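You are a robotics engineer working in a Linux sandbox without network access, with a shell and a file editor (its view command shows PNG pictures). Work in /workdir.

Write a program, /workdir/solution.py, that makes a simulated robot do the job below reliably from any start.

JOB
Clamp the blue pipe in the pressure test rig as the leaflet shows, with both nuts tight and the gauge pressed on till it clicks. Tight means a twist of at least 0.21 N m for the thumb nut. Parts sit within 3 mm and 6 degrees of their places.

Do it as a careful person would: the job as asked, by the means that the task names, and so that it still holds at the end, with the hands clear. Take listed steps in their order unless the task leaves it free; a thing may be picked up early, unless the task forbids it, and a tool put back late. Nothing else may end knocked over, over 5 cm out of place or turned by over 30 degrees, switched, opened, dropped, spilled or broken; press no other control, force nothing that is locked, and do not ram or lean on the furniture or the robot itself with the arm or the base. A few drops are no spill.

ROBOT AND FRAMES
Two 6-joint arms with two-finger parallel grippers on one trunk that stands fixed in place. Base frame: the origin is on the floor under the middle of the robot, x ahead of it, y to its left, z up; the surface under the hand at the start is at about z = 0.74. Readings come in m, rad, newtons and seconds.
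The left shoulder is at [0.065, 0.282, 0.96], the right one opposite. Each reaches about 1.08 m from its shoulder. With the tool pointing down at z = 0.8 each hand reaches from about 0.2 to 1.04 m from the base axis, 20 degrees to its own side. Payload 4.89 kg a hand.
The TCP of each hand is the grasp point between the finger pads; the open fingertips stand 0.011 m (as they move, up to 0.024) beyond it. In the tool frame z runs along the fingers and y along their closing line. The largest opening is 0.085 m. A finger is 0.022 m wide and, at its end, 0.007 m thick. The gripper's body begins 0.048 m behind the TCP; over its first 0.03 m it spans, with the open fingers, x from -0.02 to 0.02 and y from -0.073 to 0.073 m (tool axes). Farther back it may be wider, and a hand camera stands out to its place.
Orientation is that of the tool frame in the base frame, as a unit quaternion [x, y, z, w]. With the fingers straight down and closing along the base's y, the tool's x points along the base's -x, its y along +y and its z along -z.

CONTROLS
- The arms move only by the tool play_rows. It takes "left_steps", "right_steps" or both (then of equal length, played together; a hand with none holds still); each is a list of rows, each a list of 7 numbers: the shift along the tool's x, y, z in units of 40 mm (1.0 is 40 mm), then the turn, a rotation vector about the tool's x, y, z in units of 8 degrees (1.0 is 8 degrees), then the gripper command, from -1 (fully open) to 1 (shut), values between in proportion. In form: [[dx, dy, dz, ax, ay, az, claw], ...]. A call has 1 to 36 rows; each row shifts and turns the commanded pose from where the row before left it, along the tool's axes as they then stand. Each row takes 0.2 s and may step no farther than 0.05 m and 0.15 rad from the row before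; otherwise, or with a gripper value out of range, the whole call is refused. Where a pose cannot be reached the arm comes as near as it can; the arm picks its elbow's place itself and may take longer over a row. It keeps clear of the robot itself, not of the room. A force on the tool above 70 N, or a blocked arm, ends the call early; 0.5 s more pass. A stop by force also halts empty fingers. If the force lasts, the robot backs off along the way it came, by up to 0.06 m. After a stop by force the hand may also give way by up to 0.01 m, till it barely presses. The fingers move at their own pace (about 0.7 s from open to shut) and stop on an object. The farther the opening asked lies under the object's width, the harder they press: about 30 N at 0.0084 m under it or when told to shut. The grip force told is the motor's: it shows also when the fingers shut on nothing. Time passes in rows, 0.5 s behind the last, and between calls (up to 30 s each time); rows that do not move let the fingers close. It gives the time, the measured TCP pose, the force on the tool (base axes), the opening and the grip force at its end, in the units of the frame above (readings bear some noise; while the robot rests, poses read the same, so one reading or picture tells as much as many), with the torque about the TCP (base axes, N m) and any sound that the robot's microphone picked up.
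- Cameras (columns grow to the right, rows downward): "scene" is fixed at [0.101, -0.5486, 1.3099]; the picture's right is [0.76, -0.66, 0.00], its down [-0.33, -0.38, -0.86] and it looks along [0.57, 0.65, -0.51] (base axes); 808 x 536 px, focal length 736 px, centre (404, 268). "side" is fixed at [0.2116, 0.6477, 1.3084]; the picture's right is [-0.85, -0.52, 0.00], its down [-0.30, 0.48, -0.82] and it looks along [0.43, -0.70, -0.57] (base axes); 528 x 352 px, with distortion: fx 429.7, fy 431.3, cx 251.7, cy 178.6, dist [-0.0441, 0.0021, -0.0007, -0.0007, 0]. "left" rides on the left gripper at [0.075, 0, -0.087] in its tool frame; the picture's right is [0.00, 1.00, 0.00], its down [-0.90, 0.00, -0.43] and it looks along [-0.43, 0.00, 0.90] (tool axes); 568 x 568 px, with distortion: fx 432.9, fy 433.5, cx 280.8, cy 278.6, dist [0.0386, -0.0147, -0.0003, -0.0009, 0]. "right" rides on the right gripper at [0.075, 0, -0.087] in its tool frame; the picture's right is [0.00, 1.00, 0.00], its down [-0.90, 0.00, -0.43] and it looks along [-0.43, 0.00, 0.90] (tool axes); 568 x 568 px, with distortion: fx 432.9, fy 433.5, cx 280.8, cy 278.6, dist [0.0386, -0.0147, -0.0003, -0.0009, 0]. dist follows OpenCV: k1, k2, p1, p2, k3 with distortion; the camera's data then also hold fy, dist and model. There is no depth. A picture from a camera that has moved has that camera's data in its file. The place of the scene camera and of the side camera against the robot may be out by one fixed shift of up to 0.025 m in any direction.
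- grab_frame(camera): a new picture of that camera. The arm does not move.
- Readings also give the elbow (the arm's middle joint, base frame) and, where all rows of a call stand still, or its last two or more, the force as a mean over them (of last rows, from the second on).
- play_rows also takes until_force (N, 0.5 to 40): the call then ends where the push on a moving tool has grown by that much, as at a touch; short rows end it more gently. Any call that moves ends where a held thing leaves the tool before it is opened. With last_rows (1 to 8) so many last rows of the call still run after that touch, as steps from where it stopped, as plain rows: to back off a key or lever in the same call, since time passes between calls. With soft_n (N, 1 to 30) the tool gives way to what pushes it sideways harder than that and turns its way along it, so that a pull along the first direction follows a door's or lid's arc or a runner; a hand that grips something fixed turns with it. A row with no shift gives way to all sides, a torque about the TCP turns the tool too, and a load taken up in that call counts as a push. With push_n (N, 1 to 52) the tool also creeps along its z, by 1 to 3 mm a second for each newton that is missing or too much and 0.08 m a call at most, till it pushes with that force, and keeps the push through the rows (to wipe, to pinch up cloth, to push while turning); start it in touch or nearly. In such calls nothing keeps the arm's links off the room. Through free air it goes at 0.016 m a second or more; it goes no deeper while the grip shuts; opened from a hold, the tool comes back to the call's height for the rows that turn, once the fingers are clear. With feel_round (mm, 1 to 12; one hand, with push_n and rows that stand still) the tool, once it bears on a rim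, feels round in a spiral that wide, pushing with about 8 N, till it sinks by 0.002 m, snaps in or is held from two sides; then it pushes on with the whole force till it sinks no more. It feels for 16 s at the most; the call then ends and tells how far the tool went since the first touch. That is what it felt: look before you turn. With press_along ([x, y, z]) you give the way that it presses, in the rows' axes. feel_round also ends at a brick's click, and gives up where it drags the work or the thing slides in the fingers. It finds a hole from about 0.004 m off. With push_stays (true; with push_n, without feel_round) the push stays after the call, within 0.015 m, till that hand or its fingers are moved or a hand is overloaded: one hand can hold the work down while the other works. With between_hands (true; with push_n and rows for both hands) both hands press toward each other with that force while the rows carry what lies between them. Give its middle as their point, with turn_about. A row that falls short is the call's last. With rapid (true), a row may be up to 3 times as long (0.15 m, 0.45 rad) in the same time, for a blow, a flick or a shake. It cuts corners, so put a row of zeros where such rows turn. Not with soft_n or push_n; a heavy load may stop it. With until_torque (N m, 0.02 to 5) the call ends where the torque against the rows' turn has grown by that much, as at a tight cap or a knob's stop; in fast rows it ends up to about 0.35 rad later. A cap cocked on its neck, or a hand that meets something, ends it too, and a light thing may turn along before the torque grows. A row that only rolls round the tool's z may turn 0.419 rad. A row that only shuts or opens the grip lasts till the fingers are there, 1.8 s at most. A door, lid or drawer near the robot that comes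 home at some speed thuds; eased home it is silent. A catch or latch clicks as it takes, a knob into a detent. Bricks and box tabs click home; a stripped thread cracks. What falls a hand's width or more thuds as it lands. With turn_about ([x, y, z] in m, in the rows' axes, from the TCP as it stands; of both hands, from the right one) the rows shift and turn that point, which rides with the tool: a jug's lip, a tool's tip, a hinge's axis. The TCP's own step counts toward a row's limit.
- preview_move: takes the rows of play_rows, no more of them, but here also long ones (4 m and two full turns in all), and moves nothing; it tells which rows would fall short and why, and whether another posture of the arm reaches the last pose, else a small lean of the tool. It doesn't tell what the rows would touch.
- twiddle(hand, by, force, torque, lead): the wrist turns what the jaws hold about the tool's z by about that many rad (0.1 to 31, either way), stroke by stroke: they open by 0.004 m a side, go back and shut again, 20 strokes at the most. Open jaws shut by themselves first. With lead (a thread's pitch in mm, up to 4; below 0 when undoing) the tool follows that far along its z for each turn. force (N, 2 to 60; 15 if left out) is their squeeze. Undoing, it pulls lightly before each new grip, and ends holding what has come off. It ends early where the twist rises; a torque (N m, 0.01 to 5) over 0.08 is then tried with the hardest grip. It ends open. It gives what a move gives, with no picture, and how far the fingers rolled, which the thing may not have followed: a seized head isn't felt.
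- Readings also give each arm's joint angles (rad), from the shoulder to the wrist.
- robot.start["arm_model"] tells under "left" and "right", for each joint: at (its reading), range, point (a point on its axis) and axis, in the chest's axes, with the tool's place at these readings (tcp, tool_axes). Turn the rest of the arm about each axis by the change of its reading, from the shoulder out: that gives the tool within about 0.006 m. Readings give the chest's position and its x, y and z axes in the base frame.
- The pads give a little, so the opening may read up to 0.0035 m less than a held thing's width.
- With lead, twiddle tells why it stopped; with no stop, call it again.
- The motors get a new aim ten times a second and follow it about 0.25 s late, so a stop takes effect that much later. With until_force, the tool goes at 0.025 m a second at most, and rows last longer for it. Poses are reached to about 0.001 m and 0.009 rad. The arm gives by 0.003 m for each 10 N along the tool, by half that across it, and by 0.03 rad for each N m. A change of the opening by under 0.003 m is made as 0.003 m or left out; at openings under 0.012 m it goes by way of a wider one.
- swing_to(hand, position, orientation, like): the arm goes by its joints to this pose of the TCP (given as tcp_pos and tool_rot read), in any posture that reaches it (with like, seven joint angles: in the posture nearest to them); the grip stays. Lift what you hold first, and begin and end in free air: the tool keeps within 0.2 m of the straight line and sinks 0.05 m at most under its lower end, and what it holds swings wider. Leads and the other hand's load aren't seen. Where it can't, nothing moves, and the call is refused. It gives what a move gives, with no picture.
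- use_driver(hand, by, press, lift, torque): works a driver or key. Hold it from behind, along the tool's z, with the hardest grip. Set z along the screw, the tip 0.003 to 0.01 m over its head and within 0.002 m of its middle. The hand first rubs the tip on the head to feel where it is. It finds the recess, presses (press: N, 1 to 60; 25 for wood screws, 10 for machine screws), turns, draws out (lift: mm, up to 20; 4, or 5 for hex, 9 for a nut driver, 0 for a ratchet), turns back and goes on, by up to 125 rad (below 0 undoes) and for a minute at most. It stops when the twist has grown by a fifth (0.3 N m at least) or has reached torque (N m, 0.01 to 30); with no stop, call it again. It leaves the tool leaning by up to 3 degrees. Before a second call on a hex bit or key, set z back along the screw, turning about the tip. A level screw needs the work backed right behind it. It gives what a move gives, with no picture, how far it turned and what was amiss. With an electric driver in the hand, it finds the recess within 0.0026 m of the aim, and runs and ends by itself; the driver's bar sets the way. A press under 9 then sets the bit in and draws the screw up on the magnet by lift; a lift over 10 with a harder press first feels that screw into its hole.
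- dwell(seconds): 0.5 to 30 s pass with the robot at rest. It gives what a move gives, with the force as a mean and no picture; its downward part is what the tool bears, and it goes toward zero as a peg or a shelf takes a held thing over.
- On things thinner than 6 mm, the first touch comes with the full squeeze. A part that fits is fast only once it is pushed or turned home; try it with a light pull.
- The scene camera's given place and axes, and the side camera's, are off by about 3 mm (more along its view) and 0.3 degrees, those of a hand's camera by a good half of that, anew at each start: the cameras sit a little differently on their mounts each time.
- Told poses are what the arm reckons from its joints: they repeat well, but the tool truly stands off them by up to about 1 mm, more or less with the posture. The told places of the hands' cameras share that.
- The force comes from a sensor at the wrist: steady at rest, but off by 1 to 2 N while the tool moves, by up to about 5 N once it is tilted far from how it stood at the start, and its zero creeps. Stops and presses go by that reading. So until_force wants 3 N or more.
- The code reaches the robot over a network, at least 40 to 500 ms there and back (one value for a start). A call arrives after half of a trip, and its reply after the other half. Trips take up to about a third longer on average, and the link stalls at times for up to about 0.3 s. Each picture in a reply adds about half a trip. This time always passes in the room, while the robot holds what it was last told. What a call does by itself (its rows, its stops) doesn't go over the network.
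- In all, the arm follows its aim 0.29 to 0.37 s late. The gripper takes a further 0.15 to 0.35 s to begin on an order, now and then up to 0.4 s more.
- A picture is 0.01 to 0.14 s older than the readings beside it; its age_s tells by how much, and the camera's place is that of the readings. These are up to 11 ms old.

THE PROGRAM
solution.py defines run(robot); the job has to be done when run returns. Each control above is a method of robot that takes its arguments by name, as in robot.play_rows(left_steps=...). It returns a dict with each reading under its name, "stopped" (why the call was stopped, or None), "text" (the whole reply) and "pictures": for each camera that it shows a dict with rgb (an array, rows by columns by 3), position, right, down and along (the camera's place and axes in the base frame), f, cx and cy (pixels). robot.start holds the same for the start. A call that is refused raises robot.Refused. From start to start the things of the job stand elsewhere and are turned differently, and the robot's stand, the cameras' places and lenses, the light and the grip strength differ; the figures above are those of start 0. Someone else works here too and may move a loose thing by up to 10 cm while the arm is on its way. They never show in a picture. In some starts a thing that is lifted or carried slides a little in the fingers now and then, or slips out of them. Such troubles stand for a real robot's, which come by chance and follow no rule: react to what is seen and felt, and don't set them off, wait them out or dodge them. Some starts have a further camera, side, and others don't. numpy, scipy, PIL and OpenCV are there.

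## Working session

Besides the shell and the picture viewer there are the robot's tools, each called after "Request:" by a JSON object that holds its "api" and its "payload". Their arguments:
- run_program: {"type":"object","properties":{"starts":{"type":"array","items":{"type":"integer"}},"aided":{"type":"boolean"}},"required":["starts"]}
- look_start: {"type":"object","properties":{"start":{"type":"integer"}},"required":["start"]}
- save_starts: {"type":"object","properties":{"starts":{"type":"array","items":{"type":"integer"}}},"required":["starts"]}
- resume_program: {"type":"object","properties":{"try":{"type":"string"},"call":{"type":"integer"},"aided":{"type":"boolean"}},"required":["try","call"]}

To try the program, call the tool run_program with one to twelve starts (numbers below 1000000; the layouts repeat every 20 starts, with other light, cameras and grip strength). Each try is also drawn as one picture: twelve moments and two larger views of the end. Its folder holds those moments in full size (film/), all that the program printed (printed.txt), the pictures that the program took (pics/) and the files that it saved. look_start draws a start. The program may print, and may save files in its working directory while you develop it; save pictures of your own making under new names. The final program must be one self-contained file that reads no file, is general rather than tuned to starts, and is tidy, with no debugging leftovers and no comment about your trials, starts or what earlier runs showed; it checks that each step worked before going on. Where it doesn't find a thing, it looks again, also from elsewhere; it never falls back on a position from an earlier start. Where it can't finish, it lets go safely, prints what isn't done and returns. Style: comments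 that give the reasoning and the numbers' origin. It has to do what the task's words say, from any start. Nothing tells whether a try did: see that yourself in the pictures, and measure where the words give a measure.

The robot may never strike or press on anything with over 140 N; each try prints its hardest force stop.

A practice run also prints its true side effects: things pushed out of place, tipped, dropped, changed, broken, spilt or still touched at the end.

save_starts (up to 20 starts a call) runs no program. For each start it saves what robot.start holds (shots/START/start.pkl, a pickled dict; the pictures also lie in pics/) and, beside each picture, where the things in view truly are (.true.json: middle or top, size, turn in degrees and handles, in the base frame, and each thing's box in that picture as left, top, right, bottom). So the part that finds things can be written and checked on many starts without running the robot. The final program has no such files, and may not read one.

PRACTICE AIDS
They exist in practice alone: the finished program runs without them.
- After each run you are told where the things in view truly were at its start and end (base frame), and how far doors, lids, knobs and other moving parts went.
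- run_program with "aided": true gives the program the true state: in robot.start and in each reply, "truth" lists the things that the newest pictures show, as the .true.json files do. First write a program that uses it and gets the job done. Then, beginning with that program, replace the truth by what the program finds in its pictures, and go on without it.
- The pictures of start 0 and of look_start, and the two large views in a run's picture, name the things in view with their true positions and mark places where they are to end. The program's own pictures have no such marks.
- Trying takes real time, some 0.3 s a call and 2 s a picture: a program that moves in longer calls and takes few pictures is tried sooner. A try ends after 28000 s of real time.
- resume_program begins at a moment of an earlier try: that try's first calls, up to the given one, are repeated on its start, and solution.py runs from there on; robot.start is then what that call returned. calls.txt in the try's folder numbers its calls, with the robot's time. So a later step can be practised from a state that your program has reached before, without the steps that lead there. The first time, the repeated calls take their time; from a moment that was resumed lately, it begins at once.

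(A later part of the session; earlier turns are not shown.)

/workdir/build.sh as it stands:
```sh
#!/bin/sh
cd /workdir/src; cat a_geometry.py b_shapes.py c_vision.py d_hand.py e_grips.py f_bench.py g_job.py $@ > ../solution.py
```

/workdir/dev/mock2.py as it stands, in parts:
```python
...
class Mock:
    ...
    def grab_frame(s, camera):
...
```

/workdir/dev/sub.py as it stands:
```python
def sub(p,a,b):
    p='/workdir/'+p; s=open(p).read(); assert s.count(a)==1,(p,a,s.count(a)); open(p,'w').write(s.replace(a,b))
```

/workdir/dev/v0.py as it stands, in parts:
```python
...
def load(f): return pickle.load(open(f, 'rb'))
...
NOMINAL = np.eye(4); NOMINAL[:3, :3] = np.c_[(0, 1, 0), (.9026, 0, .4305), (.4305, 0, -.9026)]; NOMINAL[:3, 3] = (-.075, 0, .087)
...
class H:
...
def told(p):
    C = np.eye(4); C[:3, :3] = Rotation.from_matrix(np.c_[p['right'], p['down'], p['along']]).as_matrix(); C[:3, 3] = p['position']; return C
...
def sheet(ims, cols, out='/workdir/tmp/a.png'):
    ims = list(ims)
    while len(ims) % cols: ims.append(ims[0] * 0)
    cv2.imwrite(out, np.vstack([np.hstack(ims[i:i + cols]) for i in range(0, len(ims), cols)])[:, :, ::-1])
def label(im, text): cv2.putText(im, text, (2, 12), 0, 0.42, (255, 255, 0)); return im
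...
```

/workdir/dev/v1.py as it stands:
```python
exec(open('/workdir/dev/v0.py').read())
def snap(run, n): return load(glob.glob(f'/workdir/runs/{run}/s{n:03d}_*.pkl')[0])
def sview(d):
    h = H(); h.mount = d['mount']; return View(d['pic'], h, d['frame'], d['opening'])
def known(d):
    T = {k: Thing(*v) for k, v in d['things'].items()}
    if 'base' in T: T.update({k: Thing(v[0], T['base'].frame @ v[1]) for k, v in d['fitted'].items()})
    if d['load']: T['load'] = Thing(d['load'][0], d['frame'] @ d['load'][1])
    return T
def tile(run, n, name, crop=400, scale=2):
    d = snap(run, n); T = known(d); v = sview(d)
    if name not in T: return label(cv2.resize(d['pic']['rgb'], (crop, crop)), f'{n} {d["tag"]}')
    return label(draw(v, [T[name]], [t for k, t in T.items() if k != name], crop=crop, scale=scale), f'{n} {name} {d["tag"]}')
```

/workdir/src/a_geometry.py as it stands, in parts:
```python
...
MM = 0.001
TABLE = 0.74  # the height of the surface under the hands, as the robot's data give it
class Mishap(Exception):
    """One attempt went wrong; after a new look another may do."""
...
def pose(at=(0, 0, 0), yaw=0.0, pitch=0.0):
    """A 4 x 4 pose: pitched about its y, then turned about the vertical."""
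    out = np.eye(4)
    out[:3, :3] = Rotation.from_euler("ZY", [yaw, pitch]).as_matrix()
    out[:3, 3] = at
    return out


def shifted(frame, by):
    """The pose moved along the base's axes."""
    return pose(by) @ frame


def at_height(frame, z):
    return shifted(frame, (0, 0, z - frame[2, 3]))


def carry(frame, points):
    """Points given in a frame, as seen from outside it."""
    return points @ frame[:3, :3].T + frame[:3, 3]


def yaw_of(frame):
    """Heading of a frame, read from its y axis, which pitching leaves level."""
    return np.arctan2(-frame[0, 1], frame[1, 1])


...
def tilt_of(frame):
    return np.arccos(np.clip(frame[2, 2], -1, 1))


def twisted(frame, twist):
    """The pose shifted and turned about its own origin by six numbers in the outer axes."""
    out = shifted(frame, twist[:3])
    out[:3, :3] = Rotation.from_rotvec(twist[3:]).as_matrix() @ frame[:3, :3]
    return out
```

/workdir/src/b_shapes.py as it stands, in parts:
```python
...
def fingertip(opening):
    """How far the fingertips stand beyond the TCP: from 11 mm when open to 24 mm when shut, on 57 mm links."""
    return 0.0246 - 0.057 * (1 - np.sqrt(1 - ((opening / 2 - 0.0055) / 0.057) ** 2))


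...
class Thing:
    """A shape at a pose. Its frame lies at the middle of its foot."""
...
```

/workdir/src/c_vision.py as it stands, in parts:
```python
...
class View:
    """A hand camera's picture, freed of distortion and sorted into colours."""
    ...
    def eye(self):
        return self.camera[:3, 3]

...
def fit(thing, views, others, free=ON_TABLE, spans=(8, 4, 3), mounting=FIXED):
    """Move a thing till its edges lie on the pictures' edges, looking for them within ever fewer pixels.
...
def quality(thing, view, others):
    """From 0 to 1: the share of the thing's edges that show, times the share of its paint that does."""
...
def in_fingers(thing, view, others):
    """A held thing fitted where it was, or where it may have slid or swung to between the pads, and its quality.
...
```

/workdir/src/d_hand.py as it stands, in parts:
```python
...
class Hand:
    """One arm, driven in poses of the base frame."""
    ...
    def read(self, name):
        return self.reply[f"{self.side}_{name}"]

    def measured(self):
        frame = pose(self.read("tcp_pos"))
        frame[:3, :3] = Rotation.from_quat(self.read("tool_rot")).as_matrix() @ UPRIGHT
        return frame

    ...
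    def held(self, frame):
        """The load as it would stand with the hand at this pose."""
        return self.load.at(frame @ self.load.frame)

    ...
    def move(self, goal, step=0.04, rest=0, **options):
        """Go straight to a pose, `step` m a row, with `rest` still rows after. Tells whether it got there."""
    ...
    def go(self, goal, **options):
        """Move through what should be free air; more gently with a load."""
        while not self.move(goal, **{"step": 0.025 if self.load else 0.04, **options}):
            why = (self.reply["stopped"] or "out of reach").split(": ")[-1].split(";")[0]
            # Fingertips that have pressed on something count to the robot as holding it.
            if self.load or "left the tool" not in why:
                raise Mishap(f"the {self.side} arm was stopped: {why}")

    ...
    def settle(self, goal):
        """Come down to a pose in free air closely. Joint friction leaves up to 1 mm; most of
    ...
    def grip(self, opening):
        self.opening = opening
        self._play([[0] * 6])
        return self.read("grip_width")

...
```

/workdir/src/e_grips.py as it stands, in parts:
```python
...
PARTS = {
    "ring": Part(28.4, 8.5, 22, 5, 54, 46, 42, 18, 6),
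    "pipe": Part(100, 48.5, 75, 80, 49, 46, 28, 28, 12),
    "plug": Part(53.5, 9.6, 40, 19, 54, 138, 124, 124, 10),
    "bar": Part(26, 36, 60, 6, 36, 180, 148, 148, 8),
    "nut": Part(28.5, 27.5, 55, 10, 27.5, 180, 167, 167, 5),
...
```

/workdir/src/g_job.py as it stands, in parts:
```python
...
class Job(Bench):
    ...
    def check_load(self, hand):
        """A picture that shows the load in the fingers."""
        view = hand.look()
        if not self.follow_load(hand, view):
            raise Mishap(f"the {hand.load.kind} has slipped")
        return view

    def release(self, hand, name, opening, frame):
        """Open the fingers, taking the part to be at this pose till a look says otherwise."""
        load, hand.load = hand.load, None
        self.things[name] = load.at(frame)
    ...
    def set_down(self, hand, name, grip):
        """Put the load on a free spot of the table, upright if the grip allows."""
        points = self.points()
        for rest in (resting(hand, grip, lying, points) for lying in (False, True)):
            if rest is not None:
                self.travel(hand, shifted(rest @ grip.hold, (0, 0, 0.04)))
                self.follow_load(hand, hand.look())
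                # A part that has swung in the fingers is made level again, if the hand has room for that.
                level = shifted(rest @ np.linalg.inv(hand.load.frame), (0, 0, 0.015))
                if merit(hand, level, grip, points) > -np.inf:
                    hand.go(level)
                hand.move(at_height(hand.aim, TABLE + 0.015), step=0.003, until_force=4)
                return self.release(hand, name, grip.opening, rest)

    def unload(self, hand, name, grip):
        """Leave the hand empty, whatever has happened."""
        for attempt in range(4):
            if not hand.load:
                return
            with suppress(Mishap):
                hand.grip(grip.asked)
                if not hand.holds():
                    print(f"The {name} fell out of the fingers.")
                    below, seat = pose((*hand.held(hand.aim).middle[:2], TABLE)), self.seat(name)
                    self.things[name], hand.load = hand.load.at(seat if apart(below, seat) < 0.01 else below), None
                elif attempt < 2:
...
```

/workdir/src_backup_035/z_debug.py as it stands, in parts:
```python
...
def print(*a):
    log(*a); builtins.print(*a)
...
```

```bash
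cd /workdir; cat runs/036_start68/pics/066_left.json | head -c 900; echo; python3 - <<'E'
exec(open('/workdir/dev/v1.py').read())
import json
def pic(run, n, side):
    j = json.load(open(f'/workdir/runs/{run}/pics/{n:03d}_{side}.json')); j['rgb'] = cv2.imread(f'/workdir/runs/{run}/pics/{n:03d}_{side}.png')[:, :, ::-1].copy(); return j
for n in (66, 70, 80, 91, 95, 105, 116, 120, 130, 143, 153):
    p = pic('036_start68', n, 'left'); h = H(); frame = told(p) @ np.linalg.inv(NOMINAL)
    v = View(p, h, frame, 0.0088)
    t, q = in_fingers(Thing('ring', frame @ pose((0, -0.0218, -0.0284))), v, [])
    print(n, (frame[:3, 3] * 1000).round(1), ((np.linalg.inv(frame) @ t.frame)[:3, 3] * 1000).round(1), round(q, 2), np.degrees(tilt_of(t.frame)).round(1))
E
```

```text
{"position": [0.7065, 0.1663, 1.0595], "right": [0.9979, -0.0641, 0.0034], "down": [-0.0592, -0.8991, 0.4338], "along": [-0.0247, -0.4331, -0.901], "f": 432.9, "cx": 280.8, "cy": 278.6, "fy": 433.5, "dist": [0.0386, -0.0147, -0.0003, -0.0009, 0], "model": "radial", "age_s": 0.025}
66 [702.   91.1 972.8] [  1.5 -24.5 -23.1] 0.85 0.3
70 [705.7 121.6 830.5] [  1.7 -24.5 -23.5] 0.28 0.4
80 [705.9 121.7 810.3] [  1.6 -24.5 -23.3] 0.27 0.4
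91 [703.8  91.4 967.7] [  1.5 -24.6 -23. ] 0.88 0.1
95 [706.4 121.9 830.3] [  1.6 -24.5 -23.1] 0.29 0.1
105 [705.1 121.5 810.2] [  1.8 -24.4 -23.6] 0.25 0.1
116 [703.8  91.7 967.3] [  6.1 -22.2 -25.4] 0.18 0.3
120 [706.2 122.  824. ] [  5.7 -22.3 -24.7] 0.16 0.3
130 [706.  120.4 810. ] [  5.6 -22.2 -24.8] 0.14 0.3
143 [439.9 261.3 808.3] [  7.3 -22.1 -25.1] 0.17 0.3
153 [440.  261.2 808.6] [  5.4 -22.  -25.3] 0.17 0.3
```

```bash
cd /workdir; cat > src/z_exp.py <<'E'

def things_of(robot):
    r = robot.grab_frame(camera="left")
    return {t['name']: t for t in r.get('truth') or []}

def run(robot):
    robot.start.setdefault("chest position", [0, 0, .96])
    robot.start.setdefault("arm_model", dict(left=dict(point=[[.06, .42, 0]]), right=dict(point=[[.06, -.42, 0]])))
    hand = Hand(robot, "left")
    hand.opening = 0.022
    def tell(tag):
        t = things_of(robot)['seal ring']; rel = carry(np.linalg.inv(hand.measured()), np.array(t['centre'])) / MM
        print(' ', tag, rel.round(1), round(t['centre'][2], 3), 't', t['tilt'], 'w', hand.read('grip_width'), hand.read('finger_force'), hand.read('force'))
        return t
    hold = pose((0, 21.8 * MM, 28.4 * MM))
    for deeper in (5, 8, 11, 14):
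        print('deeper', deeper)
        t = things_of(robot)['seal ring']
        goal = pose((*t['centre'][:2], TABLE)) @ hold
        hand.go(shifted(goal, (0, 0, 0.03))); hand.grip(0.022); hand.go(goal, step=0.005); hand.grip(0)
        hand.go(at_height(hand.aim, 0.93)); hand.go(pose((0.443, -0.009, 0.90)) @ hold)
        p = things_of(robot)['water pipe']['centre']
        hand.settle(pose((*p[:2], 0.851)) @ hold)
        hand.grip(0.018); hand.go(shifted(hand.aim, (0, 0, -deeper * MM - MM)), step=0.003); hand.grip(0)
        hand.go(at_height(hand.aim, 0.93), step=0.01); tell('held')
        hand.go(pose((0.45, 0.28, 0.93))); hand.go(pose((0.45, 0.28, 0.78)))
        hand.move(at_height(hand.aim, TABLE + 0.02), step=0.003, until_force=4); tell('down')
        hand.grip(0.022)
        hand.go(shifted(hand.aim, (0, 0, 0.03)), step=0.01)
        t = tell('up')
        if t['centre'][2] > 0.755:
            for tilt in (15, 25, 35):
                F = hand.aim @ twisted(np.eye(4), np.r_[0, 0, 0, np.radians(tilt), 0, 0])
                hand.go(F); tell(f'tilted {tilt}')
                hand.move(at_height(hand.aim, TABLE + 0.02), step=0.003, until_force=4); tell('touch')
                hand.grip(0.04); tell('opened')
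                hand.go(pose(hand.aim[:3, 3] + (0, 0, 0.04), 0), step=0.01)
                t = tell('up')
                if t['centre'][2] < 0.755: break
                hand.grip(0.022)
            else: return
E
./build.sh z_exp.py
```

```text
(no output)
```

Request:
{"api": "resume_program", "payload": {"try": "036_start68", "call": 48, "aided": true}}

```text
start 68: the program ran to its end; ended at 214 s after 92 calls; force stops 0; side effects: none; picture: runs/041_start68/film.png
truly, at the start (base frame, m): pipe test base middle [0.683, 0.124, 0.83], turned -99.0 degrees; seal ring middle [0.634, 0.259, 0.745], turned -152.0 degrees; water pipe middle [0.443, -0.009, 0.795], turned -99.0 degrees; end plug middle [0.575, 0.116, 0.766], turned -82.0 degrees; clamp bar middle [0.542, -0.017, 0.746], turned 102.0 degrees; thumb nut middle [0.436, -0.091, 0.747], turned 53.0 degrees; thumb nut middle [0.607, -0.168, 0.747], turned -120.0 degrees; pressure gauge middle [0.743, -0.193, 0.765], turned -144.0 degrees; gauge holder middle [0.66, -0.26, 0.751], turned -90.0 degrees
truly, at the end (base frame, m): seal ring middle [0.448, 0.26, 0.745], turned -158.0 degrees; water pipe middle [0.443, -0.009, 0.795], turned -100.0 degrees; clamp bar middle [0.542, -0.017, 0.746], turned 102.0 degrees; thumb nut middle [0.436, -0.091, 0.747], turned 53.0 degrees; thumb nut middle [0.607, -0.168, 0.747], turned -120.0 degrees; pressure gauge middle [0.743, -0.193, 0.765], turned -144.0 degrees
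deeper 5
  held [  0.3 -22.5 -17.8] 0.911 t 0 w 0.0092 37.6 [-0.4, 0.4, -0.2]
  down [  0.1 -21.8 -18.4] 0.746 t 0 w 0.0092 37.5 [0.3, -0.2, 1.1]
  up [ -1.2 -21.9 -49.5] 0.745 t 0 w 0.022 0.0 [0.2, 0.6, -0.7]
deeper 8
  held [  0.  -22.  -14.8] 0.915 t 0 w 0.0092 37.5 [0.3, 0.3, -0.2]
  down [ -0.1 -22.2 -15.4] 0.749 t 0 w 0.0092 37.7 [0.6, 0.3, 0.1]
  up [  0.  -20.8 -49.2] 0.745 t 0 w 0.0216 0.1 [0.1, 0.3, -0.5]
deeper 11
  held [ -0.3 -21.9 -12.1] 0.918 t 0 w 0.0092 36.9 [0.6, 0.4, -0.6]
  down [ -0.9 -21.9 -12.4] 0.752 t 0 w 0.0092 37.7 [-0.4, 0.5, 0.1]
  up [  0.3 -21.8 -49.6] 0.745 t 0 w 0.0216 0.0 [-0.3, 0.5, -0.2]
deeper 14
  held [ -0.3 -21.6  -9.2] 0.921 t 0 w 0.0088 38.3 [0.2, 0.5, -0.2]
  down [ -0.9 -22.   -9.3] 0.755 t 0 w 0.0088 37.5 [-0.1, 0.4, 0.3]
  up [ -0.5 -20.  -49.6] 0.745 t 0 w 0.0216 0.0 [0.2, 0.5, -0.1]
```

```bash
cd /workdir; cat > src/z_exp.py <<'E'

def things_of(robot):
    r = robot.grab_frame(camera="left")
    return {t['name']: t for t in r.get('truth') or []}

def run(robot):
    robot.start.setdefault("chest position", [0, 0, .96])
    robot.start.setdefault("arm_model", dict(left=dict(point=[[.06, .42, 0]]), right=dict(point=[[.06, -.42, 0]])))
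    hand = Hand(robot, "left")
    hand.opening = 0.022
    def tell(tag):
        t = things_of(robot)['seal ring']; rel = carry(np.linalg.inv(hand.measured()), np.array(t['centre'])) / MM
        print(' ', tag, rel.round(1), round(t['centre'][2], 3), 't', t['tilt'], 'yaw', round(t['yaw'] - np.degrees(yaw_of(hand.aim))), 'w', hand.read('grip_width'), hand.read('finger_force'), hand.read('force'))
        return t
    t = things_of(robot)['seal ring']
    for k in range(16):
        hold = pose(((0, 1.5, -1.5)[k % 3] * MM, 21.8 * MM, 28.4 * MM))
        goal = pose((*t['centre'][:2], TABLE), np.radians(t['yaw'] + 140 + 2 * k)) @ hold
        hand.go(shifted(goal, (0, 0, 0.03))); hand.grip(0.022); hand.go(goal, step=0.01); hand.grip(0)
        hand.go(shifted(goal, (0, 0, 0.02))); w = hand.read('grip_width'); hand.go(shifted(goal, (0, 0, 0.001)))
        hand.grip(0.022)
        hand.go(shifted(hand.aim, (0, 0, 0.03)), step=0.01)
        t = tell(f'{k} w {w} up')
        if t['centre'][2] > 0.755:
            for tilt in (15, 25, 35):
                yaw = yaw_of(hand.aim)
                F = hand.aim @ twisted(np.eye(4), np.r_[0, 0, 0, np.radians(tilt), 0, 0])
                hand.go(F); tell(f'tilted {tilt}')
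                hand.move(at_height(hand.aim, TABLE + 0.02), step=0.003, until_force=4); tell('touch')
                hand.grip(0.04); tell('opened')
                hand.go(pose(hand.aim[:3, 3] + (0, 0, 0.04), yaw), step=0.01)
                t = tell('up')
                if t['centre'][2] < 0.755: break
                hand.grip(0.022)
            else: return
E
./build.sh z_exp.py
```

```text
(no output)
```

Request:
{"api": "resume_program", "payload": {"try": "036_start68", "call": 48, "aided": true}}

```text
start 68: the program ran to its end; ended at 263 s after 145 calls; force stops 0; side effects: none; picture: runs/042_start68/film.png
truly, at the start (base frame, m): pipe test base middle [0.683, 0.124, 0.83], turned -99.0 degrees; seal ring middle [0.634, 0.259, 0.745], turned -152.0 degrees; water pipe middle [0.443, -0.009, 0.795], turned -99.0 degrees; end plug middle [0.575, 0.116, 0.766], turned -82.0 degrees; clamp bar middle [0.542, -0.017, 0.746], turned 102.0 degrees; thumb nut middle [0.436, -0.091, 0.747], turned 53.0 degrees; thumb nut middle [0.607, -0.168, 0.747], turned -120.0 degrees; pressure gauge middle [0.743, -0.193, 0.765], turned -144.0 degrees; gauge holder middle [0.66, -0.26, 0.751], turned -90.0 degrees
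truly, at the end (base frame, m): pipe test base middle [0.683, 0.124, 0.83], turned -99.0 degrees; seal ring middle [0.632, 0.261, 0.745], turned -161.0 degrees; water pipe middle [0.443, -0.009, 0.795], turned -99.0 degrees; end plug middle [0.575, 0.116, 0.766], turned -82.0 degrees; clamp bar middle [0.542, -0.017, 0.746], turned 102.0 degrees; thumb nut middle [0.436, -0.091, 0.747], turned 53.0 degrees; pressure gauge middle [0.743, -0.193, 0.765], turned -144.0 degrees; leaflet middle [0.9, 0.101, 0.873], turned -88.0 degrees
  0 w 0.0092 up [  0.3 -21.9 -54.2] 0.745 t 0 yaw -140 w 0.022 0.1 [-0.1, 0.0, -0.3]
  1 w 0.0092 up [  0.3 -21.7 -54.4] 0.745 t 0 yaw -140 w 0.022 0.1 [-0.1, 0.3, -0.3]
  2 w 0.0092 up [  0.4 -21.7 -54.3] 0.745 t 0 yaw -145 w 0.022 0.1 [0.2, 0.9, -0.5]
  3 w 0.0092 up [ -0.2 -21.6 -54.3] 0.745 t 0 yaw -146 w 0.022 0.0 [0.0, 0.6, -0.5]
  4 w 0.0092 up [  0.5 -21.8 -54.3] 0.745 t 0 yaw -146 w 0.022 0.0 [0.6, 0.4, -0.8]
  5 w 0.0088 up [ -0.7 -22.  -54.2] 0.745 t 0 yaw -154 w 0.022 0.1 [-0.4, 0.2, -0.7]
  6 w 0.0092 up [ -0.2 -21.8 -54.1] 0.745 t 0 yaw -153 w 0.022 0.1 [0.0, 0.7, -0.2]
  7 w 0.0088 up [ -0.5 -21.9 -54.1] 0.745 t 0 yaw -155 w 0.022 0.1 [0.0, 0.4, -0.3]
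  8 w 0.0092 up [ -0.9 -21.  -54. ] 0.745 t 0 yaw -158 w 0.022 0.1 [0.0, 0.5, -0.3]
  9 w 0.0092 up [  0.6 -22.1 -53.8] 0.745 t 0 yaw -159 w 0.022 0.2 [0.5, 1.0, -0.1]
  10 w 0.0092 up [ -0.8 -22.  -54. ] 0.745 t 0 yaw -158 w 0.022 0.0 [-0.2, 0.3, 0.0]
  11 w 0.0088 up [ -0.6 -21.5 -54.1] 0.745 t 0 yaw -165 w 0.022 0.2 [0.3, 1.2, -0.2]
  12 w 0.0088 up [  0.2 -22.2 -53.9] 0.745 t 0 yaw -165 w 0.022 0.1 [0.4, 0.8, -0.1]
  13 w 0.0088 up [ -0.7 -20.7 -53.8] 0.745 t 0 yaw -164 w 0.022 0.1 [0.4, 0.0, -0.3]
  14 w 0.0092 up [ -0.3 -21.2 -54.1] 0.745 t 0 yaw -170 w 0.022 0.0 [0.4, 0.5, -0.3]
  15 w 0.0092 up [  0.4 -21.5 -53.5] 0.745 t 0 yaw -171 w 0.022 0.1 [0.0, 0.6, -0.5]
```

```bash
cd /workdir; for r in runs/0[123]*/log.txt; do l=$(grep -nE " w 0\.00(8[0-5]|7[0-9]) (3|2)[0-9]" $r | grep -vE "turn_nut|plug" | head -1 | cut -c1-150); [ -n "$l" ] && echo $r $l; done | cut -c1-190 | head -30; grep -ln "cling\|stuck" dev/* old/* 2>/dev/null | head
```

```text
runs/019_start26/log.txt 154: #120 240.1 r move<go<travel [0.4208 0.231 0.9635] yaw 60 tilt 0.0 F [-0.2, -0.2, -0.6] Tz -0.02 w 0.0084 34.0
runs/033_start0/log.txt 184: #127 226.0 l move<go<set_down [ 0.4993 -0.2282 0.7851] yaw -60 tilt 0.3 F [1.8, 0.8, 1.6] Tz 0.02 w 0.0084 29.8
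runs/033_start8/log.txt 133: #100 196.2 l move<go<put_on [0.7069 0.1226 0.8317] yaw -94 tilt 0.2 F [-0.2, 0.3, 0.8] Tz 0.0 w 0.0084 37.2
```

```bash
cd /workdir; sed -n 150,200p runs/033_start0/log.txt | cut -c1-170 | grep -v "<travel"; echo; sed -n 140,185p runs/019_start26/log.txt | cut -c1-170| grep -v "<travel"
```

```text
   picture 34 look_down-locate
  CONFIRM base True q 0.84 [0.544  0.0979 0.74  ] yaw 160 tilt 0.0 [-0.  -0.1  0. ]
   picture 35 look_down-locate
  CONFIRM base True q 0.76 [0.5438 0.0983 0.74  ] yaw 160 tilt 0.0 [-0.2  0.4  0. ]
   picture 36 look_down-locate
  CONFIRM ring False q 0.23 [0.5455 0.1039 0.7776] yaw -88 tilt 46.4 [0. 0. 0.]
   picture 37 look_down-locate
  CONFIRM ring False q 0.17 [0.5455 0.1039 0.7776] yaw -88 tilt 46.4 [0. 0. 0.]
   picture 38 look_down-locate
  CONFIRM ring False q 0.21 [0.5455 0.1039 0.7776] yaw -88 tilt 46.4 [0. 0. 0.]
  FIND ring q 0.74 [0.5399 0.1121 0.7764] yaw -87 tilt 42.8 1s 3
  CAUGHT ring q 0.23 [0.5431 0.106  0.7741] yaw -86 tilt 36.8
PLAN ring left direct False thing tilt 43 hand [0.5472 0.1015 0.8169] yaw -164 tilt 0.0 pitch -0 opening 0.022 room 0.003 bonus -0.003
      #113  204.6 l grip<pick<handle [0.5459 0.1078 0.9809] yaw -100 tilt 0.2 F [0.2, 0.3, 0.2] Tz 0.01 w 0.022 0.1
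   picture 39 check-pick
  CONFIRM ring True q 0.86 [0.5399 0.1112 0.7767] yaw -88 tilt 43.1 [ 0.  -1.   0.3]
      #117  209.9 l move<go<pick [0.5475 0.1013 0.8398] yaw -164 tilt 0.4 F [-0.8, 1.1, 0.8] Tz 0.02 w 0.022 0.1
      #118  211.8 l move<pick<handle [0.5474 0.101  0.8169] yaw -164 tilt 0.4 F [0.3, 0.2, 0.4] Tz 0.0 w 0.022 0.2
   picture 40 check-pick
  CONFIRM ring True q 0.90 [0.5396 0.1113 0.7765] yaw -87 tilt 43.3 [-0.2  0.1 -0.2]
      #120  213.5 l grip<pick<handle [0.5481 0.101  0.8187] yaw -164 tilt 0.5 F [1.3, 1.1, 4.7] Tz 0.0 w 0.0092 29.5
      #121  214.5 l move<go<pick [0.5465 0.101  0.8372] yaw -164 tilt 0.5 F [-0.3, 0.9, -0.6] Tz -0.02 w 0.0092 30.0
      #122  215.5 l grip<unload<handle [0.5465 0.101  0.8373] yaw -164 tilt 0.4 F [-0.2, 0.6, -0.4] Tz -0.01 w 0.0092 29.8
   picture 41 set_down-unload
  HELD ring q 0.39 was 0.09 [  5.1   0.3 -14.9] 0.0
      #127  226.0 l move<go<set_down [ 0.4993 -0.2282  0.7851] yaw -60 tilt 0.3 F [1.8, 0.8, 1.6] Tz 0.02 w 0.0084 29.8
      #128  227.4 l move<set_down<unload [ 0.499  -0.2286  0.7802] yaw -60 tilt 0.3 F [0.8, 1.3, 0.7] Tz 0.0 w 0.0076 29.4 stopped in row 4 (left hand): the force on the 
      #129  228.8 l grip<release<set_down [ 0.4992 -0.2286  0.7805] yaw -60 tilt 0.3 F [0.7, 1.2, 0.9] Tz 0.02 w 0.0216 0.1
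      #132  233.9 l grip<look_down<locate [ 0.4797 -0.2402  0.98  ] yaw -48 tilt 0.3 F [1.3, 0.9, -0.3] Tz 0.0 w 0.0852 0.1
   picture 42 look_down-locate
  CONFIRM ring True q 0.86 [ 0.4846 -0.2433  0.74  ] yaw -59 tilt 0.0 [ 4.6 -3.3  0. ]
   picture 43 look_down-locate
  CONFIRM ring True q 0.83 [ 0.4843 -0.2434  0.74  ] yaw -61 tilt 0.0 [-0.4 -0.   0. ]
PLAN ring left direct True thing tilt 0 hand [ 0.5    -0.2283  0.7684] yaw -46 tilt 0.0 pitch -0 opening 0.022 room 0.106 bonus 0.016
      #136  239.4 l grip<pick<handle [ 0.4797 -0.2403  0.98  ] yaw 33 tilt 0.1 F [1.6, 0.4, -0.3] Tz 0.01 w 0.022 0.1
   picture 44 check-pick
  CONFIRM ring True q 0.89 [ 0.4845 -0.2435  0.74  ] yaw -53 tilt 0.0 [ 0.2 -0.2  0. ]

      #109  203.6 r move<lower<put_on [ 0.519  -0.3573  0.8105] yaw -76 tilt 1.2 F [-0.6, 0.0, -0.1] Tz -0.01 w 0.0087 33.7
      #110  205.2 r move<lower<put_on [ 0.519  -0.3573  0.8105] yaw -76 tilt 1.2 F [-0.4, -0.1, 0.6] Tz 0.0 w 0.0087 34.0 stopped in row 4 (right hand): the force on the 
  LOWER ring left 6.8
   picture 22 check_load-put_on
  HELD ring q 0.71 was 0.57 [-1.5 -0.   1.9] 0.2
      #112  223.2 r move<put_on<handle [ 0.5275 -0.3533  0.8061] yaw -77 tilt 1.4 F [0.6, 0.7, 1.6] Tz -0.01 w 0.0087 34.0 the right tool went since the first touch: [0.0
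      #113  224.7 r force<lower<put_on [ 0.5273 -0.3535  0.8059] yaw -77 tilt 1.3 F [-0.2, -0.2, 0.0] Tz -0.01 w 0.0087 33.6
      #114  226.2 r move<lower<put_on [ 0.5274 -0.3536  0.8058] yaw -77 tilt 1.5 F [0.0, -0.6, 0.7] Tz 0.0 w 0.0087 33.7 stopped in row 3 (right hand): the force on the t
      #115  227.9 r force<lower<put_on [ 0.5274 -0.3535  0.8058] yaw -77 tilt 1.5 F [0.0, -0.5, 0.6] Tz 0.0 w 0.0087 34.0
      #116  229.1 r move<lower<put_on [ 0.5274 -0.3535  0.8058] yaw -77 tilt 1.5 F [0.1, -0.4, 0.6] Tz 0.0 w 0.0087 34.0
      #117  230.6 r move<lower<put_on [ 0.5275 -0.3536  0.8057] yaw -77 tilt 1.5 F [0.1, 0.1, 0.5] Tz -0.01 w 0.0087 33.7 stopped in row 4 (right hand): the force on the 
  LOWER ring left 2.0
      #118  231.8 r grip<unload<handle [ 0.5275 -0.3536  0.8058] yaw -77 tilt 1.5 F [0.0, -0.1, 0.0] Tz -0.01 w 0.0087 34.1
   picture 23 set_down-unload
  HELD ring q 0.83 was 0.15 [ 0.2 -0.1  3.6] 0.2
  SLID ring [ 0.2 -0.1  3.6] 0.2
      #123  244.4 r move<go<set_down [0.42   0.2316 0.773 ] yaw 60 tilt 1.1 F [-0.7, -0.1, 0.1] Tz 0.0 w 0.0087 7.1
      #124  246.4 r move<set_down<unload [0.4204 0.2316 0.7641] yaw 60 tilt 1.0 F [0.1, -0.1, 0.7] Tz 0.0 w 0.0067 30.6 stopped in row 6 (right hand): the force on the to
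      #125  248.0 r grip<release<set_down [0.4204 0.2316 0.7643] yaw 60 tilt 1.0 F [0.5, -0.1, 0.3] Tz 0.0 w 0.0221 0.1
Trying again: the ring doesn't go on.
      #128  256.4 r grip<look_down<locate [ 0.4992 -0.3622  0.9816] yaw -10 tilt 0.3 F [0.3, -0.2, -0.6] Tz -0.02 w 0.0832 0.1
   picture 24 look_down-locate
  CONFIRM base True q 0.91 [ 0.4973 -0.3623  0.74  ] yaw 99 tilt 0.0 [0.3 0.2 0. ]
   picture 25 look_down-locate
  CONFIRM ring False q 0.00 [0.44 0.22 0.74] yaw 60 tilt 0.0 [0. 0. 0.]
   picture 26 look_down-locate
  CONFIRM ring False q 0.00 [0.44 0.22 0.74] yaw 60 tilt 0.0 [0. 0. 0.]
   picture 27 look_down-locate
  CONFIRM ring False q 0.00 [0.44 0.22 0.74] yaw 60 tilt 0.0 [0. 0. 0.]
  FIND ring q 0.23 [0.2883 0.1332 0.7643] yaw 166 tilt 74.8 0s
   picture 28 look_down-locate
  FIND ring q 0.23 [0.6165 0.0566 0.74  ] yaw 108 tilt 0.0 1s
   picture 29 look_down-locate
  FIND ring q 0.06 [0.5787 0.6723 0.74  ] yaw -67 tilt 0.0 0s
```

```bash
cd /workdir; cat > src/z_exp.py <<'E'

def run(robot):
    robot.start.setdefault("chest position", [0, 0, .96])
    robot.start.setdefault("arm_model", dict(left=dict(point=[[.06, .42, 0]]), right=dict(point=[[.06, -.42, 0]])))
    hand = min((Hand(robot, side) for side in ("left", "right")), key=lambda h: h.opening)
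    hand.opening = 0
    def tell(tag):
        r = robot.grab_frame(camera=hand.side); t = next((t for t in r.get('truth') or [] if 'ring' in t['name']), None)
        rel = carry(np.linalg.inv(hand.measured()), np.array(t['centre'])) / MM
        print(' ', tag, rel.round(1), round(t['centre'][2], 3), 't', t['tilt'], 'w', hand.read('grip_width'), hand.read('finger_force'), hand.read('force'))
        return t
    tell('start')
    at = (0.45, 0.28 * hand.sign)
    if np.hypot(*(hand.aim[:2, 3] - at)) > 0.08:
        hand.go(at_height(hand.aim, 0.98)); hand.go(pose((*at, 0.98), 0))
    hand.go(pose((*at, 0.78), 0))
    hand.move(at_height(hand.aim, TABLE + 0.02), step=0.003, until_force=4); tell('down')
    hand.grip(0.022)
    hand.go(shifted(hand.aim, (0, 0, 0.03)), step=0.01)
    t = tell('up')
    if t['centre'][2] > 0.755:
        for tilt in (15, 25, 35):
            F = hand.aim @ twisted(np.eye(4), np.r_[0, 0, 0, np.radians(tilt), 0, 0])
            hand.go(F); tell(f'tilted {tilt}')
            hand.move(at_height(hand.aim, TABLE + 0.02), step=0.003, until_force=5); tell('touch')
            hand.grip(0.04); tell('opened')
            hand.go(pose(hand.aim[:3, 3] + (0, 0, 0.04), 0), step=0.01)
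            t = tell('up')
            if t['centre'][2] < 0.755: break
            hand.grip(0.022)
E
./build.sh z_exp.py
```

```text
(no output)
```

Request:
{"api": "resume_program", "payload": {"try": "033_start8", "call": 117, "aided": true}}

```text
start 8: the program ran to its end; ended at 242 s after 17 calls; force stops 0; side effects: none; picture: runs/043_start8/film.png
truly, at the start (base frame, m): pipe test base middle [0.683, 0.124, 0.83], turned -99.0 degrees; seal ring middle [0.634, 0.259, 0.745], turned -152.0 degrees; water pipe middle [0.443, -0.009, 0.795], turned -99.0 degrees; end plug middle [0.575, 0.116, 0.766], turned -82.0 degrees; clamp bar middle [0.542, -0.017, 0.746], turned 102.0 degrees; thumb nut middle [0.436, -0.091, 0.747], turned 53.0 degrees; thumb nut middle [0.607, -0.168, 0.747], turned -120.0 degrees; pressure gauge middle [0.743, -0.193, 0.765], turned -144.0 degrees; gauge holder middle [0.66, -0.26, 0.751], turned -90.0 degrees; leaflet middle [0.9, 0.101, 0.873], turned -88.0 degrees
truly, at the end (base frame, m): pipe test base middle [0.683, 0.124, 0.83], turned -99.0 degrees; seal ring middle [0.45, 0.258, 0.745], turned -152.0 degrees; water pipe middle [0.443, -0.009, 0.795], turned -99.0 degrees; end plug middle [0.575, 0.116, 0.766], turned -82.0 degrees; clamp bar middle [0.542, -0.017, 0.746], turned 102.0 degrees; thumb nut middle [0.436, -0.091, 0.747], turned 53.0 degrees; thumb nut middle [0.607, -0.168, 0.747], turned -120.0 degrees; pressure gauge middle [0.743, -0.193, 0.765], turned -144.0 degrees
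  start [  0.  -22.5 -11.7] 0.793 t 0 w 0.0084 37.0 [-0.4, 0.8, 1.0]
  down [  0.2 -22.1 -11.5] 0.753 t 0 w 0.0084 37.0 [0.3, 0.2, 1.0]
  up [  0.4 -30.6 -11.3] 0.783 t 1 w 0.0219 0.1 [0.0, -0.1, 0.0]
  tilted 15 [  0.1 -30.1 -11.4] 0.776 t 15 w 0.0219 0.1 [0.4, -0.2, -0.4]
  touch [  0.1 -27.3 -16. ] 0.745 t 0 w 0.0219 0.1 [0.1, -0.5, -0.1]
  opened [  0.  -27.7 -16.7] 0.745 t 0 w 0.04 0.1 [-0.6, -0.2, 2.5]
  up [ -0.3 -22.5 -62.8] 0.745 t 0 w 0.04 0.0 [-0.1, 0.5, -0.7]
```

Request:
{"api": "resume_program", "payload": {"try": "019_start26", "call": 123, "aided": true}}

```text
start 26: the program ran to its end; ended at 296 s after 36 calls; force stops 0; side effects: rig seal is still touched; picture: runs/044_start26/film.png
truly, at the start (base frame, m): pipe test base middle [0.492, -0.36, 0.83], turned 104.0 degrees; seal ring middle [0.609, 0.182, 0.745], turned 48.0 degrees; water pipe middle [0.585, 0.075, 0.795], turned -95.0 degrees; end plug middle [0.712, 0.098, 0.766], turned 87.0 degrees; clamp bar middle [0.689, -0.195, 0.746], turned -91.0 degrees; thumb nut middle [0.741, -0.093, 0.747], turned 172.0 degrees; thumb nut middle [0.772, -0.159, 0.747], turned -93.0 degrees; pressure gauge middle [0.571, -0.18, 0.765], turned -111.0 degrees; gauge holder middle [0.71, -0.36, 0.751], turned -90.0 degrees; leaflet middle [0.947, -0.052, 0.873], turned -88.0 degrees
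truly, at the end (base frame, m): pipe test base middle [0.498, -0.368, 0.83], turned 101.0 degrees; seal ring middle [0.45, -0.295, 0.919], turned -2.0 degrees; water pipe middle [0.585, 0.075, 0.795], turned -95.0 degrees; end plug middle [0.712, 0.098, 0.766], turned 87.0 degrees; clamp bar middle [0.689, -0.195, 0.746], turned -91.0 degrees; thumb nut middle [0.741, -0.093, 0.747], turned 172.0 degrees; thumb nut middle [0.772, -0.159, 0.747], turned -93.0 degrees; pressure gauge middle [0.571, -0.18, 0.765], turned -111.0 degrees; gauge holder middle [0.71, -0.36, 0.751], turned -90.0 degrees
  start [  0.6 -22.2  21.9] 0.795 t 10 w 0.0087 8.4 [-0.7, -0.1, 0.1]
  down [  0.7 -22.8  23. ] 0.787 t 11 w 0.0067 30.7 [0.2, -0.1, 0.5]
  up [  0.7 -30.7  23.2] 0.817 t 12 w 0.0227 0.0 [0.1, -0.5, -1.0]
  tilted 15 [  0.3 -30.3  23.4] 0.812 t 2 w 0.0227 0.1 [-1.3, 10.5, 4.9]
  touch [ -0.1 -30.1  23.1] 0.81 t 2 w 0.0227 0.0 [-1.0, 0.2, 0.2]
  opened [  0.9 -38.8  26. ] 0.811 t 3 w 0.0403 0.0 [-1.0, -0.1, 0.3]
  up [ -0.  -38.3  25.6] 0.861 t 17 w 0.0409 0.1 [0.2, 0.4, -0.5]
  tilted 25 [  0.3 -29.4  23.4] 0.849 t 12 w 0.0221 0.0 [-3.9, 12.7, 10.1]
  touch [  0.2 -29.4  23.4] 0.848 t 12 w 0.0221 0.1 [-1.3, 0.2, -0.4]
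  opened [ -0.  -38.5  25.6] 0.847 t 7 w 0.0403 0.0 [-1.7, 1.1, 0.8]
  up [ -0.  -38.2  25.1] 0.904 t 18 w 0.0403 0.1 [0.9, -0.1, -0.5]
  tilted 35 [ -0.5 -29.6  23.7] 0.881 t 24 w 0.0227 0.2 [-2.3, -0.7, 1.4]
  touch [ -0.5 -29.5  23.6] 0.859 t 24 w 0.0227 0.1 [-1.8, -0.7, 1.3]
  opened [  0.1 -38.   25. ] 0.856 t 19 w 0.0409 0.1 [-1.8, -0.9, 1.2]
  up [  0.1 -38.4  25.3] 0.922 t 16 w 0.0409 0.1 [-0.2, 0.4, -0.5]
```

```bash
cd /workdir; python3 - <<'E'
exec(open('dev/sub.py').read())
sub('src/g_job.py', '''            raise Mishap(f"the {hand.load.kind} has slipped")
        return view
''', '''            raise Mishap(f"the {hand.load.kind} has slipped")
        # The inner fingertip has to stop on the spigot's top, so the ring must stick out beyond it to go on.
        if hand.load.kind == "ring" and hand.load.frame[2, 3] > -fingertip(hand.load_width) - 2 * MM:
            raise Mishap("the ring has slid too far up the fingers")
        return view
''')
sub('src/g_job.py', '''                return self.release(hand, name, grip.opening, rest)
''', '''                self.release(hand, name, grip.opening, rest)
                if hand.load:
                    self.pry_ring_off(hand, rest)
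                return

    def pry_ring_off(self, hand, rest):
        """Lean a clinging ring's far side on the table. At 0.3 rad it dips 13 mm, so it lands before the fingertips."""
        axis = np.cross((0, 0, 1), hand.held(hand.aim).middle - hand.aim[:3, 3])
        hand.grip(PARTS["ring"].opening * MM)
        hand.go(twisted(hand.aim, np.r_[0, 0, 0, 0.3 * axis / np.linalg.norm(axis)]))
        hand.move(at_height(hand.aim, TABLE + 0.015), step=0.003, until_force=5)
        self.release(hand, "ring", 0.04, rest)
''')
E
cat runs/036_start60/printed.txt; ls runs/036_start60/pics | grep -E "(left|right).png" | tr '\n' ' '; grep grab runs/036_start60/calls.txt | awk '{printf "%s:%s ", $1, $2}'; tail -3 runs/036_start60/calls.txt
```

```text
Stopped: the nut 2 lies where no hand can take it. Not done: fit the nut 2, tighten the nuts, press the gauge on.
000_left.png 000_right.png 004_left.png 006_left.png 008_left.png 009_left.png 013_right.png 015_right.png 018_right.png 019_right.png 023_left.png 026_left.png 028_left.png 031_left.png 033_left.png 038_left.png 041_left.png 048_left.png 052_left.png 066_left.png 069_left.png 071_left.png 074_left.png 079_left.png 082_left.png 088_left.png 093_left.png 104_left.png 107_left.png 110_left.png 112_left.png 117_left.png 121_left.png 126_left.png 130_left.png 141_left.png 143_left.png 147_right.png 149_right.png 152_right.png 154_right.png 156_right.png 161_right.png 164_right.png 170_right.png 172_right.png 183_right.png 185_right.png 187_right.png 190_right.png 194_right.png 197_right.png 203_right.png 205_right.png 216_right.png 218_right.png 220_right.png 222_right.png 227_right.png 230_right.png 235_right.png 237_right.png 247_right.png 256_right.png 258_right.png 3:5.5 5:7.4 7:9.3 8:9.5 11:15.0 13:16.9 15:18.9 16:19.1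 19:33.5 21:37.3 23:41.0 25:44.4 27:47.5 31:54.0 34:56.8 39:63.9 42:71.7 54:87.4 56:90.6 58:93.5 60:96.7 64:102.1 67:106.0 72:113.6 75:121.4 85:134.6 87:137.6 90:141.1 92:144.2 96:150.5 99:153.8 104:161.1 107:165.3 117:178.1 119:181.1 122:188.4 124:192.1 126:195.8 128:200.2 130:203.3 134:207.8 137:210.6 142:219.6 144:220.9 154:237.0 156:240.2 158:243.7 160:247.0 164:253.3 167:256.3 172:264.5 174:265.9 184:278.1 186:281.2 188:284.4 190:287.6 194:293.9 197:296.9 202:305.3 204:306.7 213:316.5 221:333.4 223:336.5 222 336.4 s play_rows
223 336.5 s grab_frame
224 343.5 s play_rows
```

View /workdir/runs/036_start60/film.png

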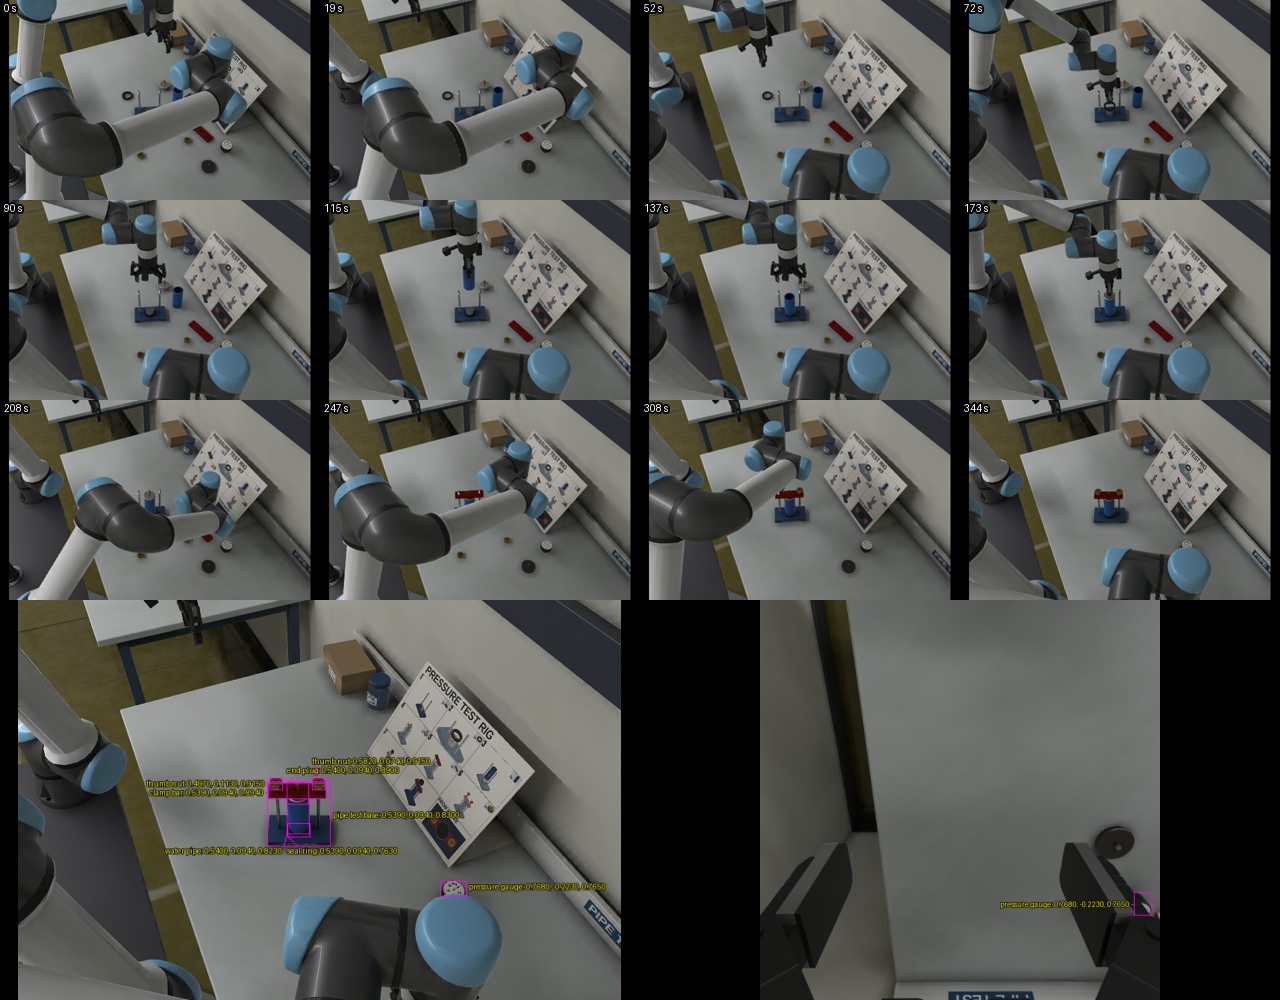

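```bash
cd /workdir; sed -n 200,224p runs/036_start60/calls.txt | tr '\n' ';'; python3 - <<'E'
exec(open('/workdir/dev/v1.py').read())
import json
def pic(run, n, side):
    j = json.load(open(f'/workdir/runs/{run}/pics/{n:03d}_{side}.json')); j['rgb'] = cv2.imread(f'/workdir/runs/{run}/pics/{n:03d}_{side}.png')[:, :, ::-1].copy(); return j
ims = []
for n in (216, 218, 235, 237, 247, 256, 258):
    p = pic('036_start60', n, 'right'); h = H(); frame = told(p) @ np.linalg.inv(NOMINAL)
    v = View(p, h, frame, 0.085 if n in (216, 218, 256, 258) else 0.027)
    out = []
    for B in (pose((0.544, 0.098, TABLE), np.radians(160)), pose((0.539, 0.094, TABLE), np.radians(155))):
        others = [Thing('bar', B @ pose((0, 0, .148))), Thing('pipe', B @ pose((0, 0, .028)))]
        t = fit(Thing('base', B), [v], others, spans=(12, 6, 3, 3))
        out.append(f'{(t.frame[:2, 3] * 1000).round(1)} {np.degrees(yaw_of(t.frame)):.1f} q {quality(t, v, others):.2f}')
    print(n, (frame[:3, 3] * 1000).round(1), *out)
    ims.append(label(cv2.resize(p['rgb'], (480, 480)), str(n)))
sheet(ims[1:], 3)
E
```

```text
200 302.5 s play_rows;201 305.2 s play_rows;202 305.3 s grab_frame;203 306.6 s play_rows;204 306.7 s grab_frame;205 307.9 s play_rows;206 308.8 s play_rows;207 309.8 s play_rows;208 311.1 s play_rows;209 312.9 s play_rows;210 314.2 s play_rows;211 315.1 s play_rows;212 316.4 s play_rows;213 316.5 s grab_frame;214 325.1 s play_rows;215 326.5 s play_rows;216 327.7 s play_rows;217 329.3 s play_rows;218 330.2 s play_rows;219 331.1 s play_rows;220 333.3 s play_rows;221 333.4 s grab_frame;222 336.4 s play_rows;223 336.5 s grab_frame;224 343.5 s play_rows;216 [587.9  80.  980. ] [544.9  96.5] 159.9 q 0.67 [545.   96.5] 159.9 q 0.77
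218 [587.9  79.9 980.2] [544.2  97.6] 160.0 q 0.75 [544.2  97.6] 160.0 q 0.77
235 [522.9 132.2 973.6] [544.4  96.4] 160.0 q 0.73 [544.4  96.4] 160.0 q 0.82
237 [500.6 111.9 973.3] [544.9  96.6] 160.0 q 0.71 [545.   96.6] 159.9 q 0.73
247 [500.  112.5 946.8] [546.6  96.2] 159.8 q 0.59 [546.5  96.2] 159.8 q 0.63
256 [500.9 111.9 979.7] [541.7  92. ] 155.4 q 0.59 [541.7  92. ] 155.4 q 0.63
258 [501.3 111.8 979.9] [539.4  94. ] 155.4 q 0.53 [539.4  94. ] 155.4 q 0.60
```

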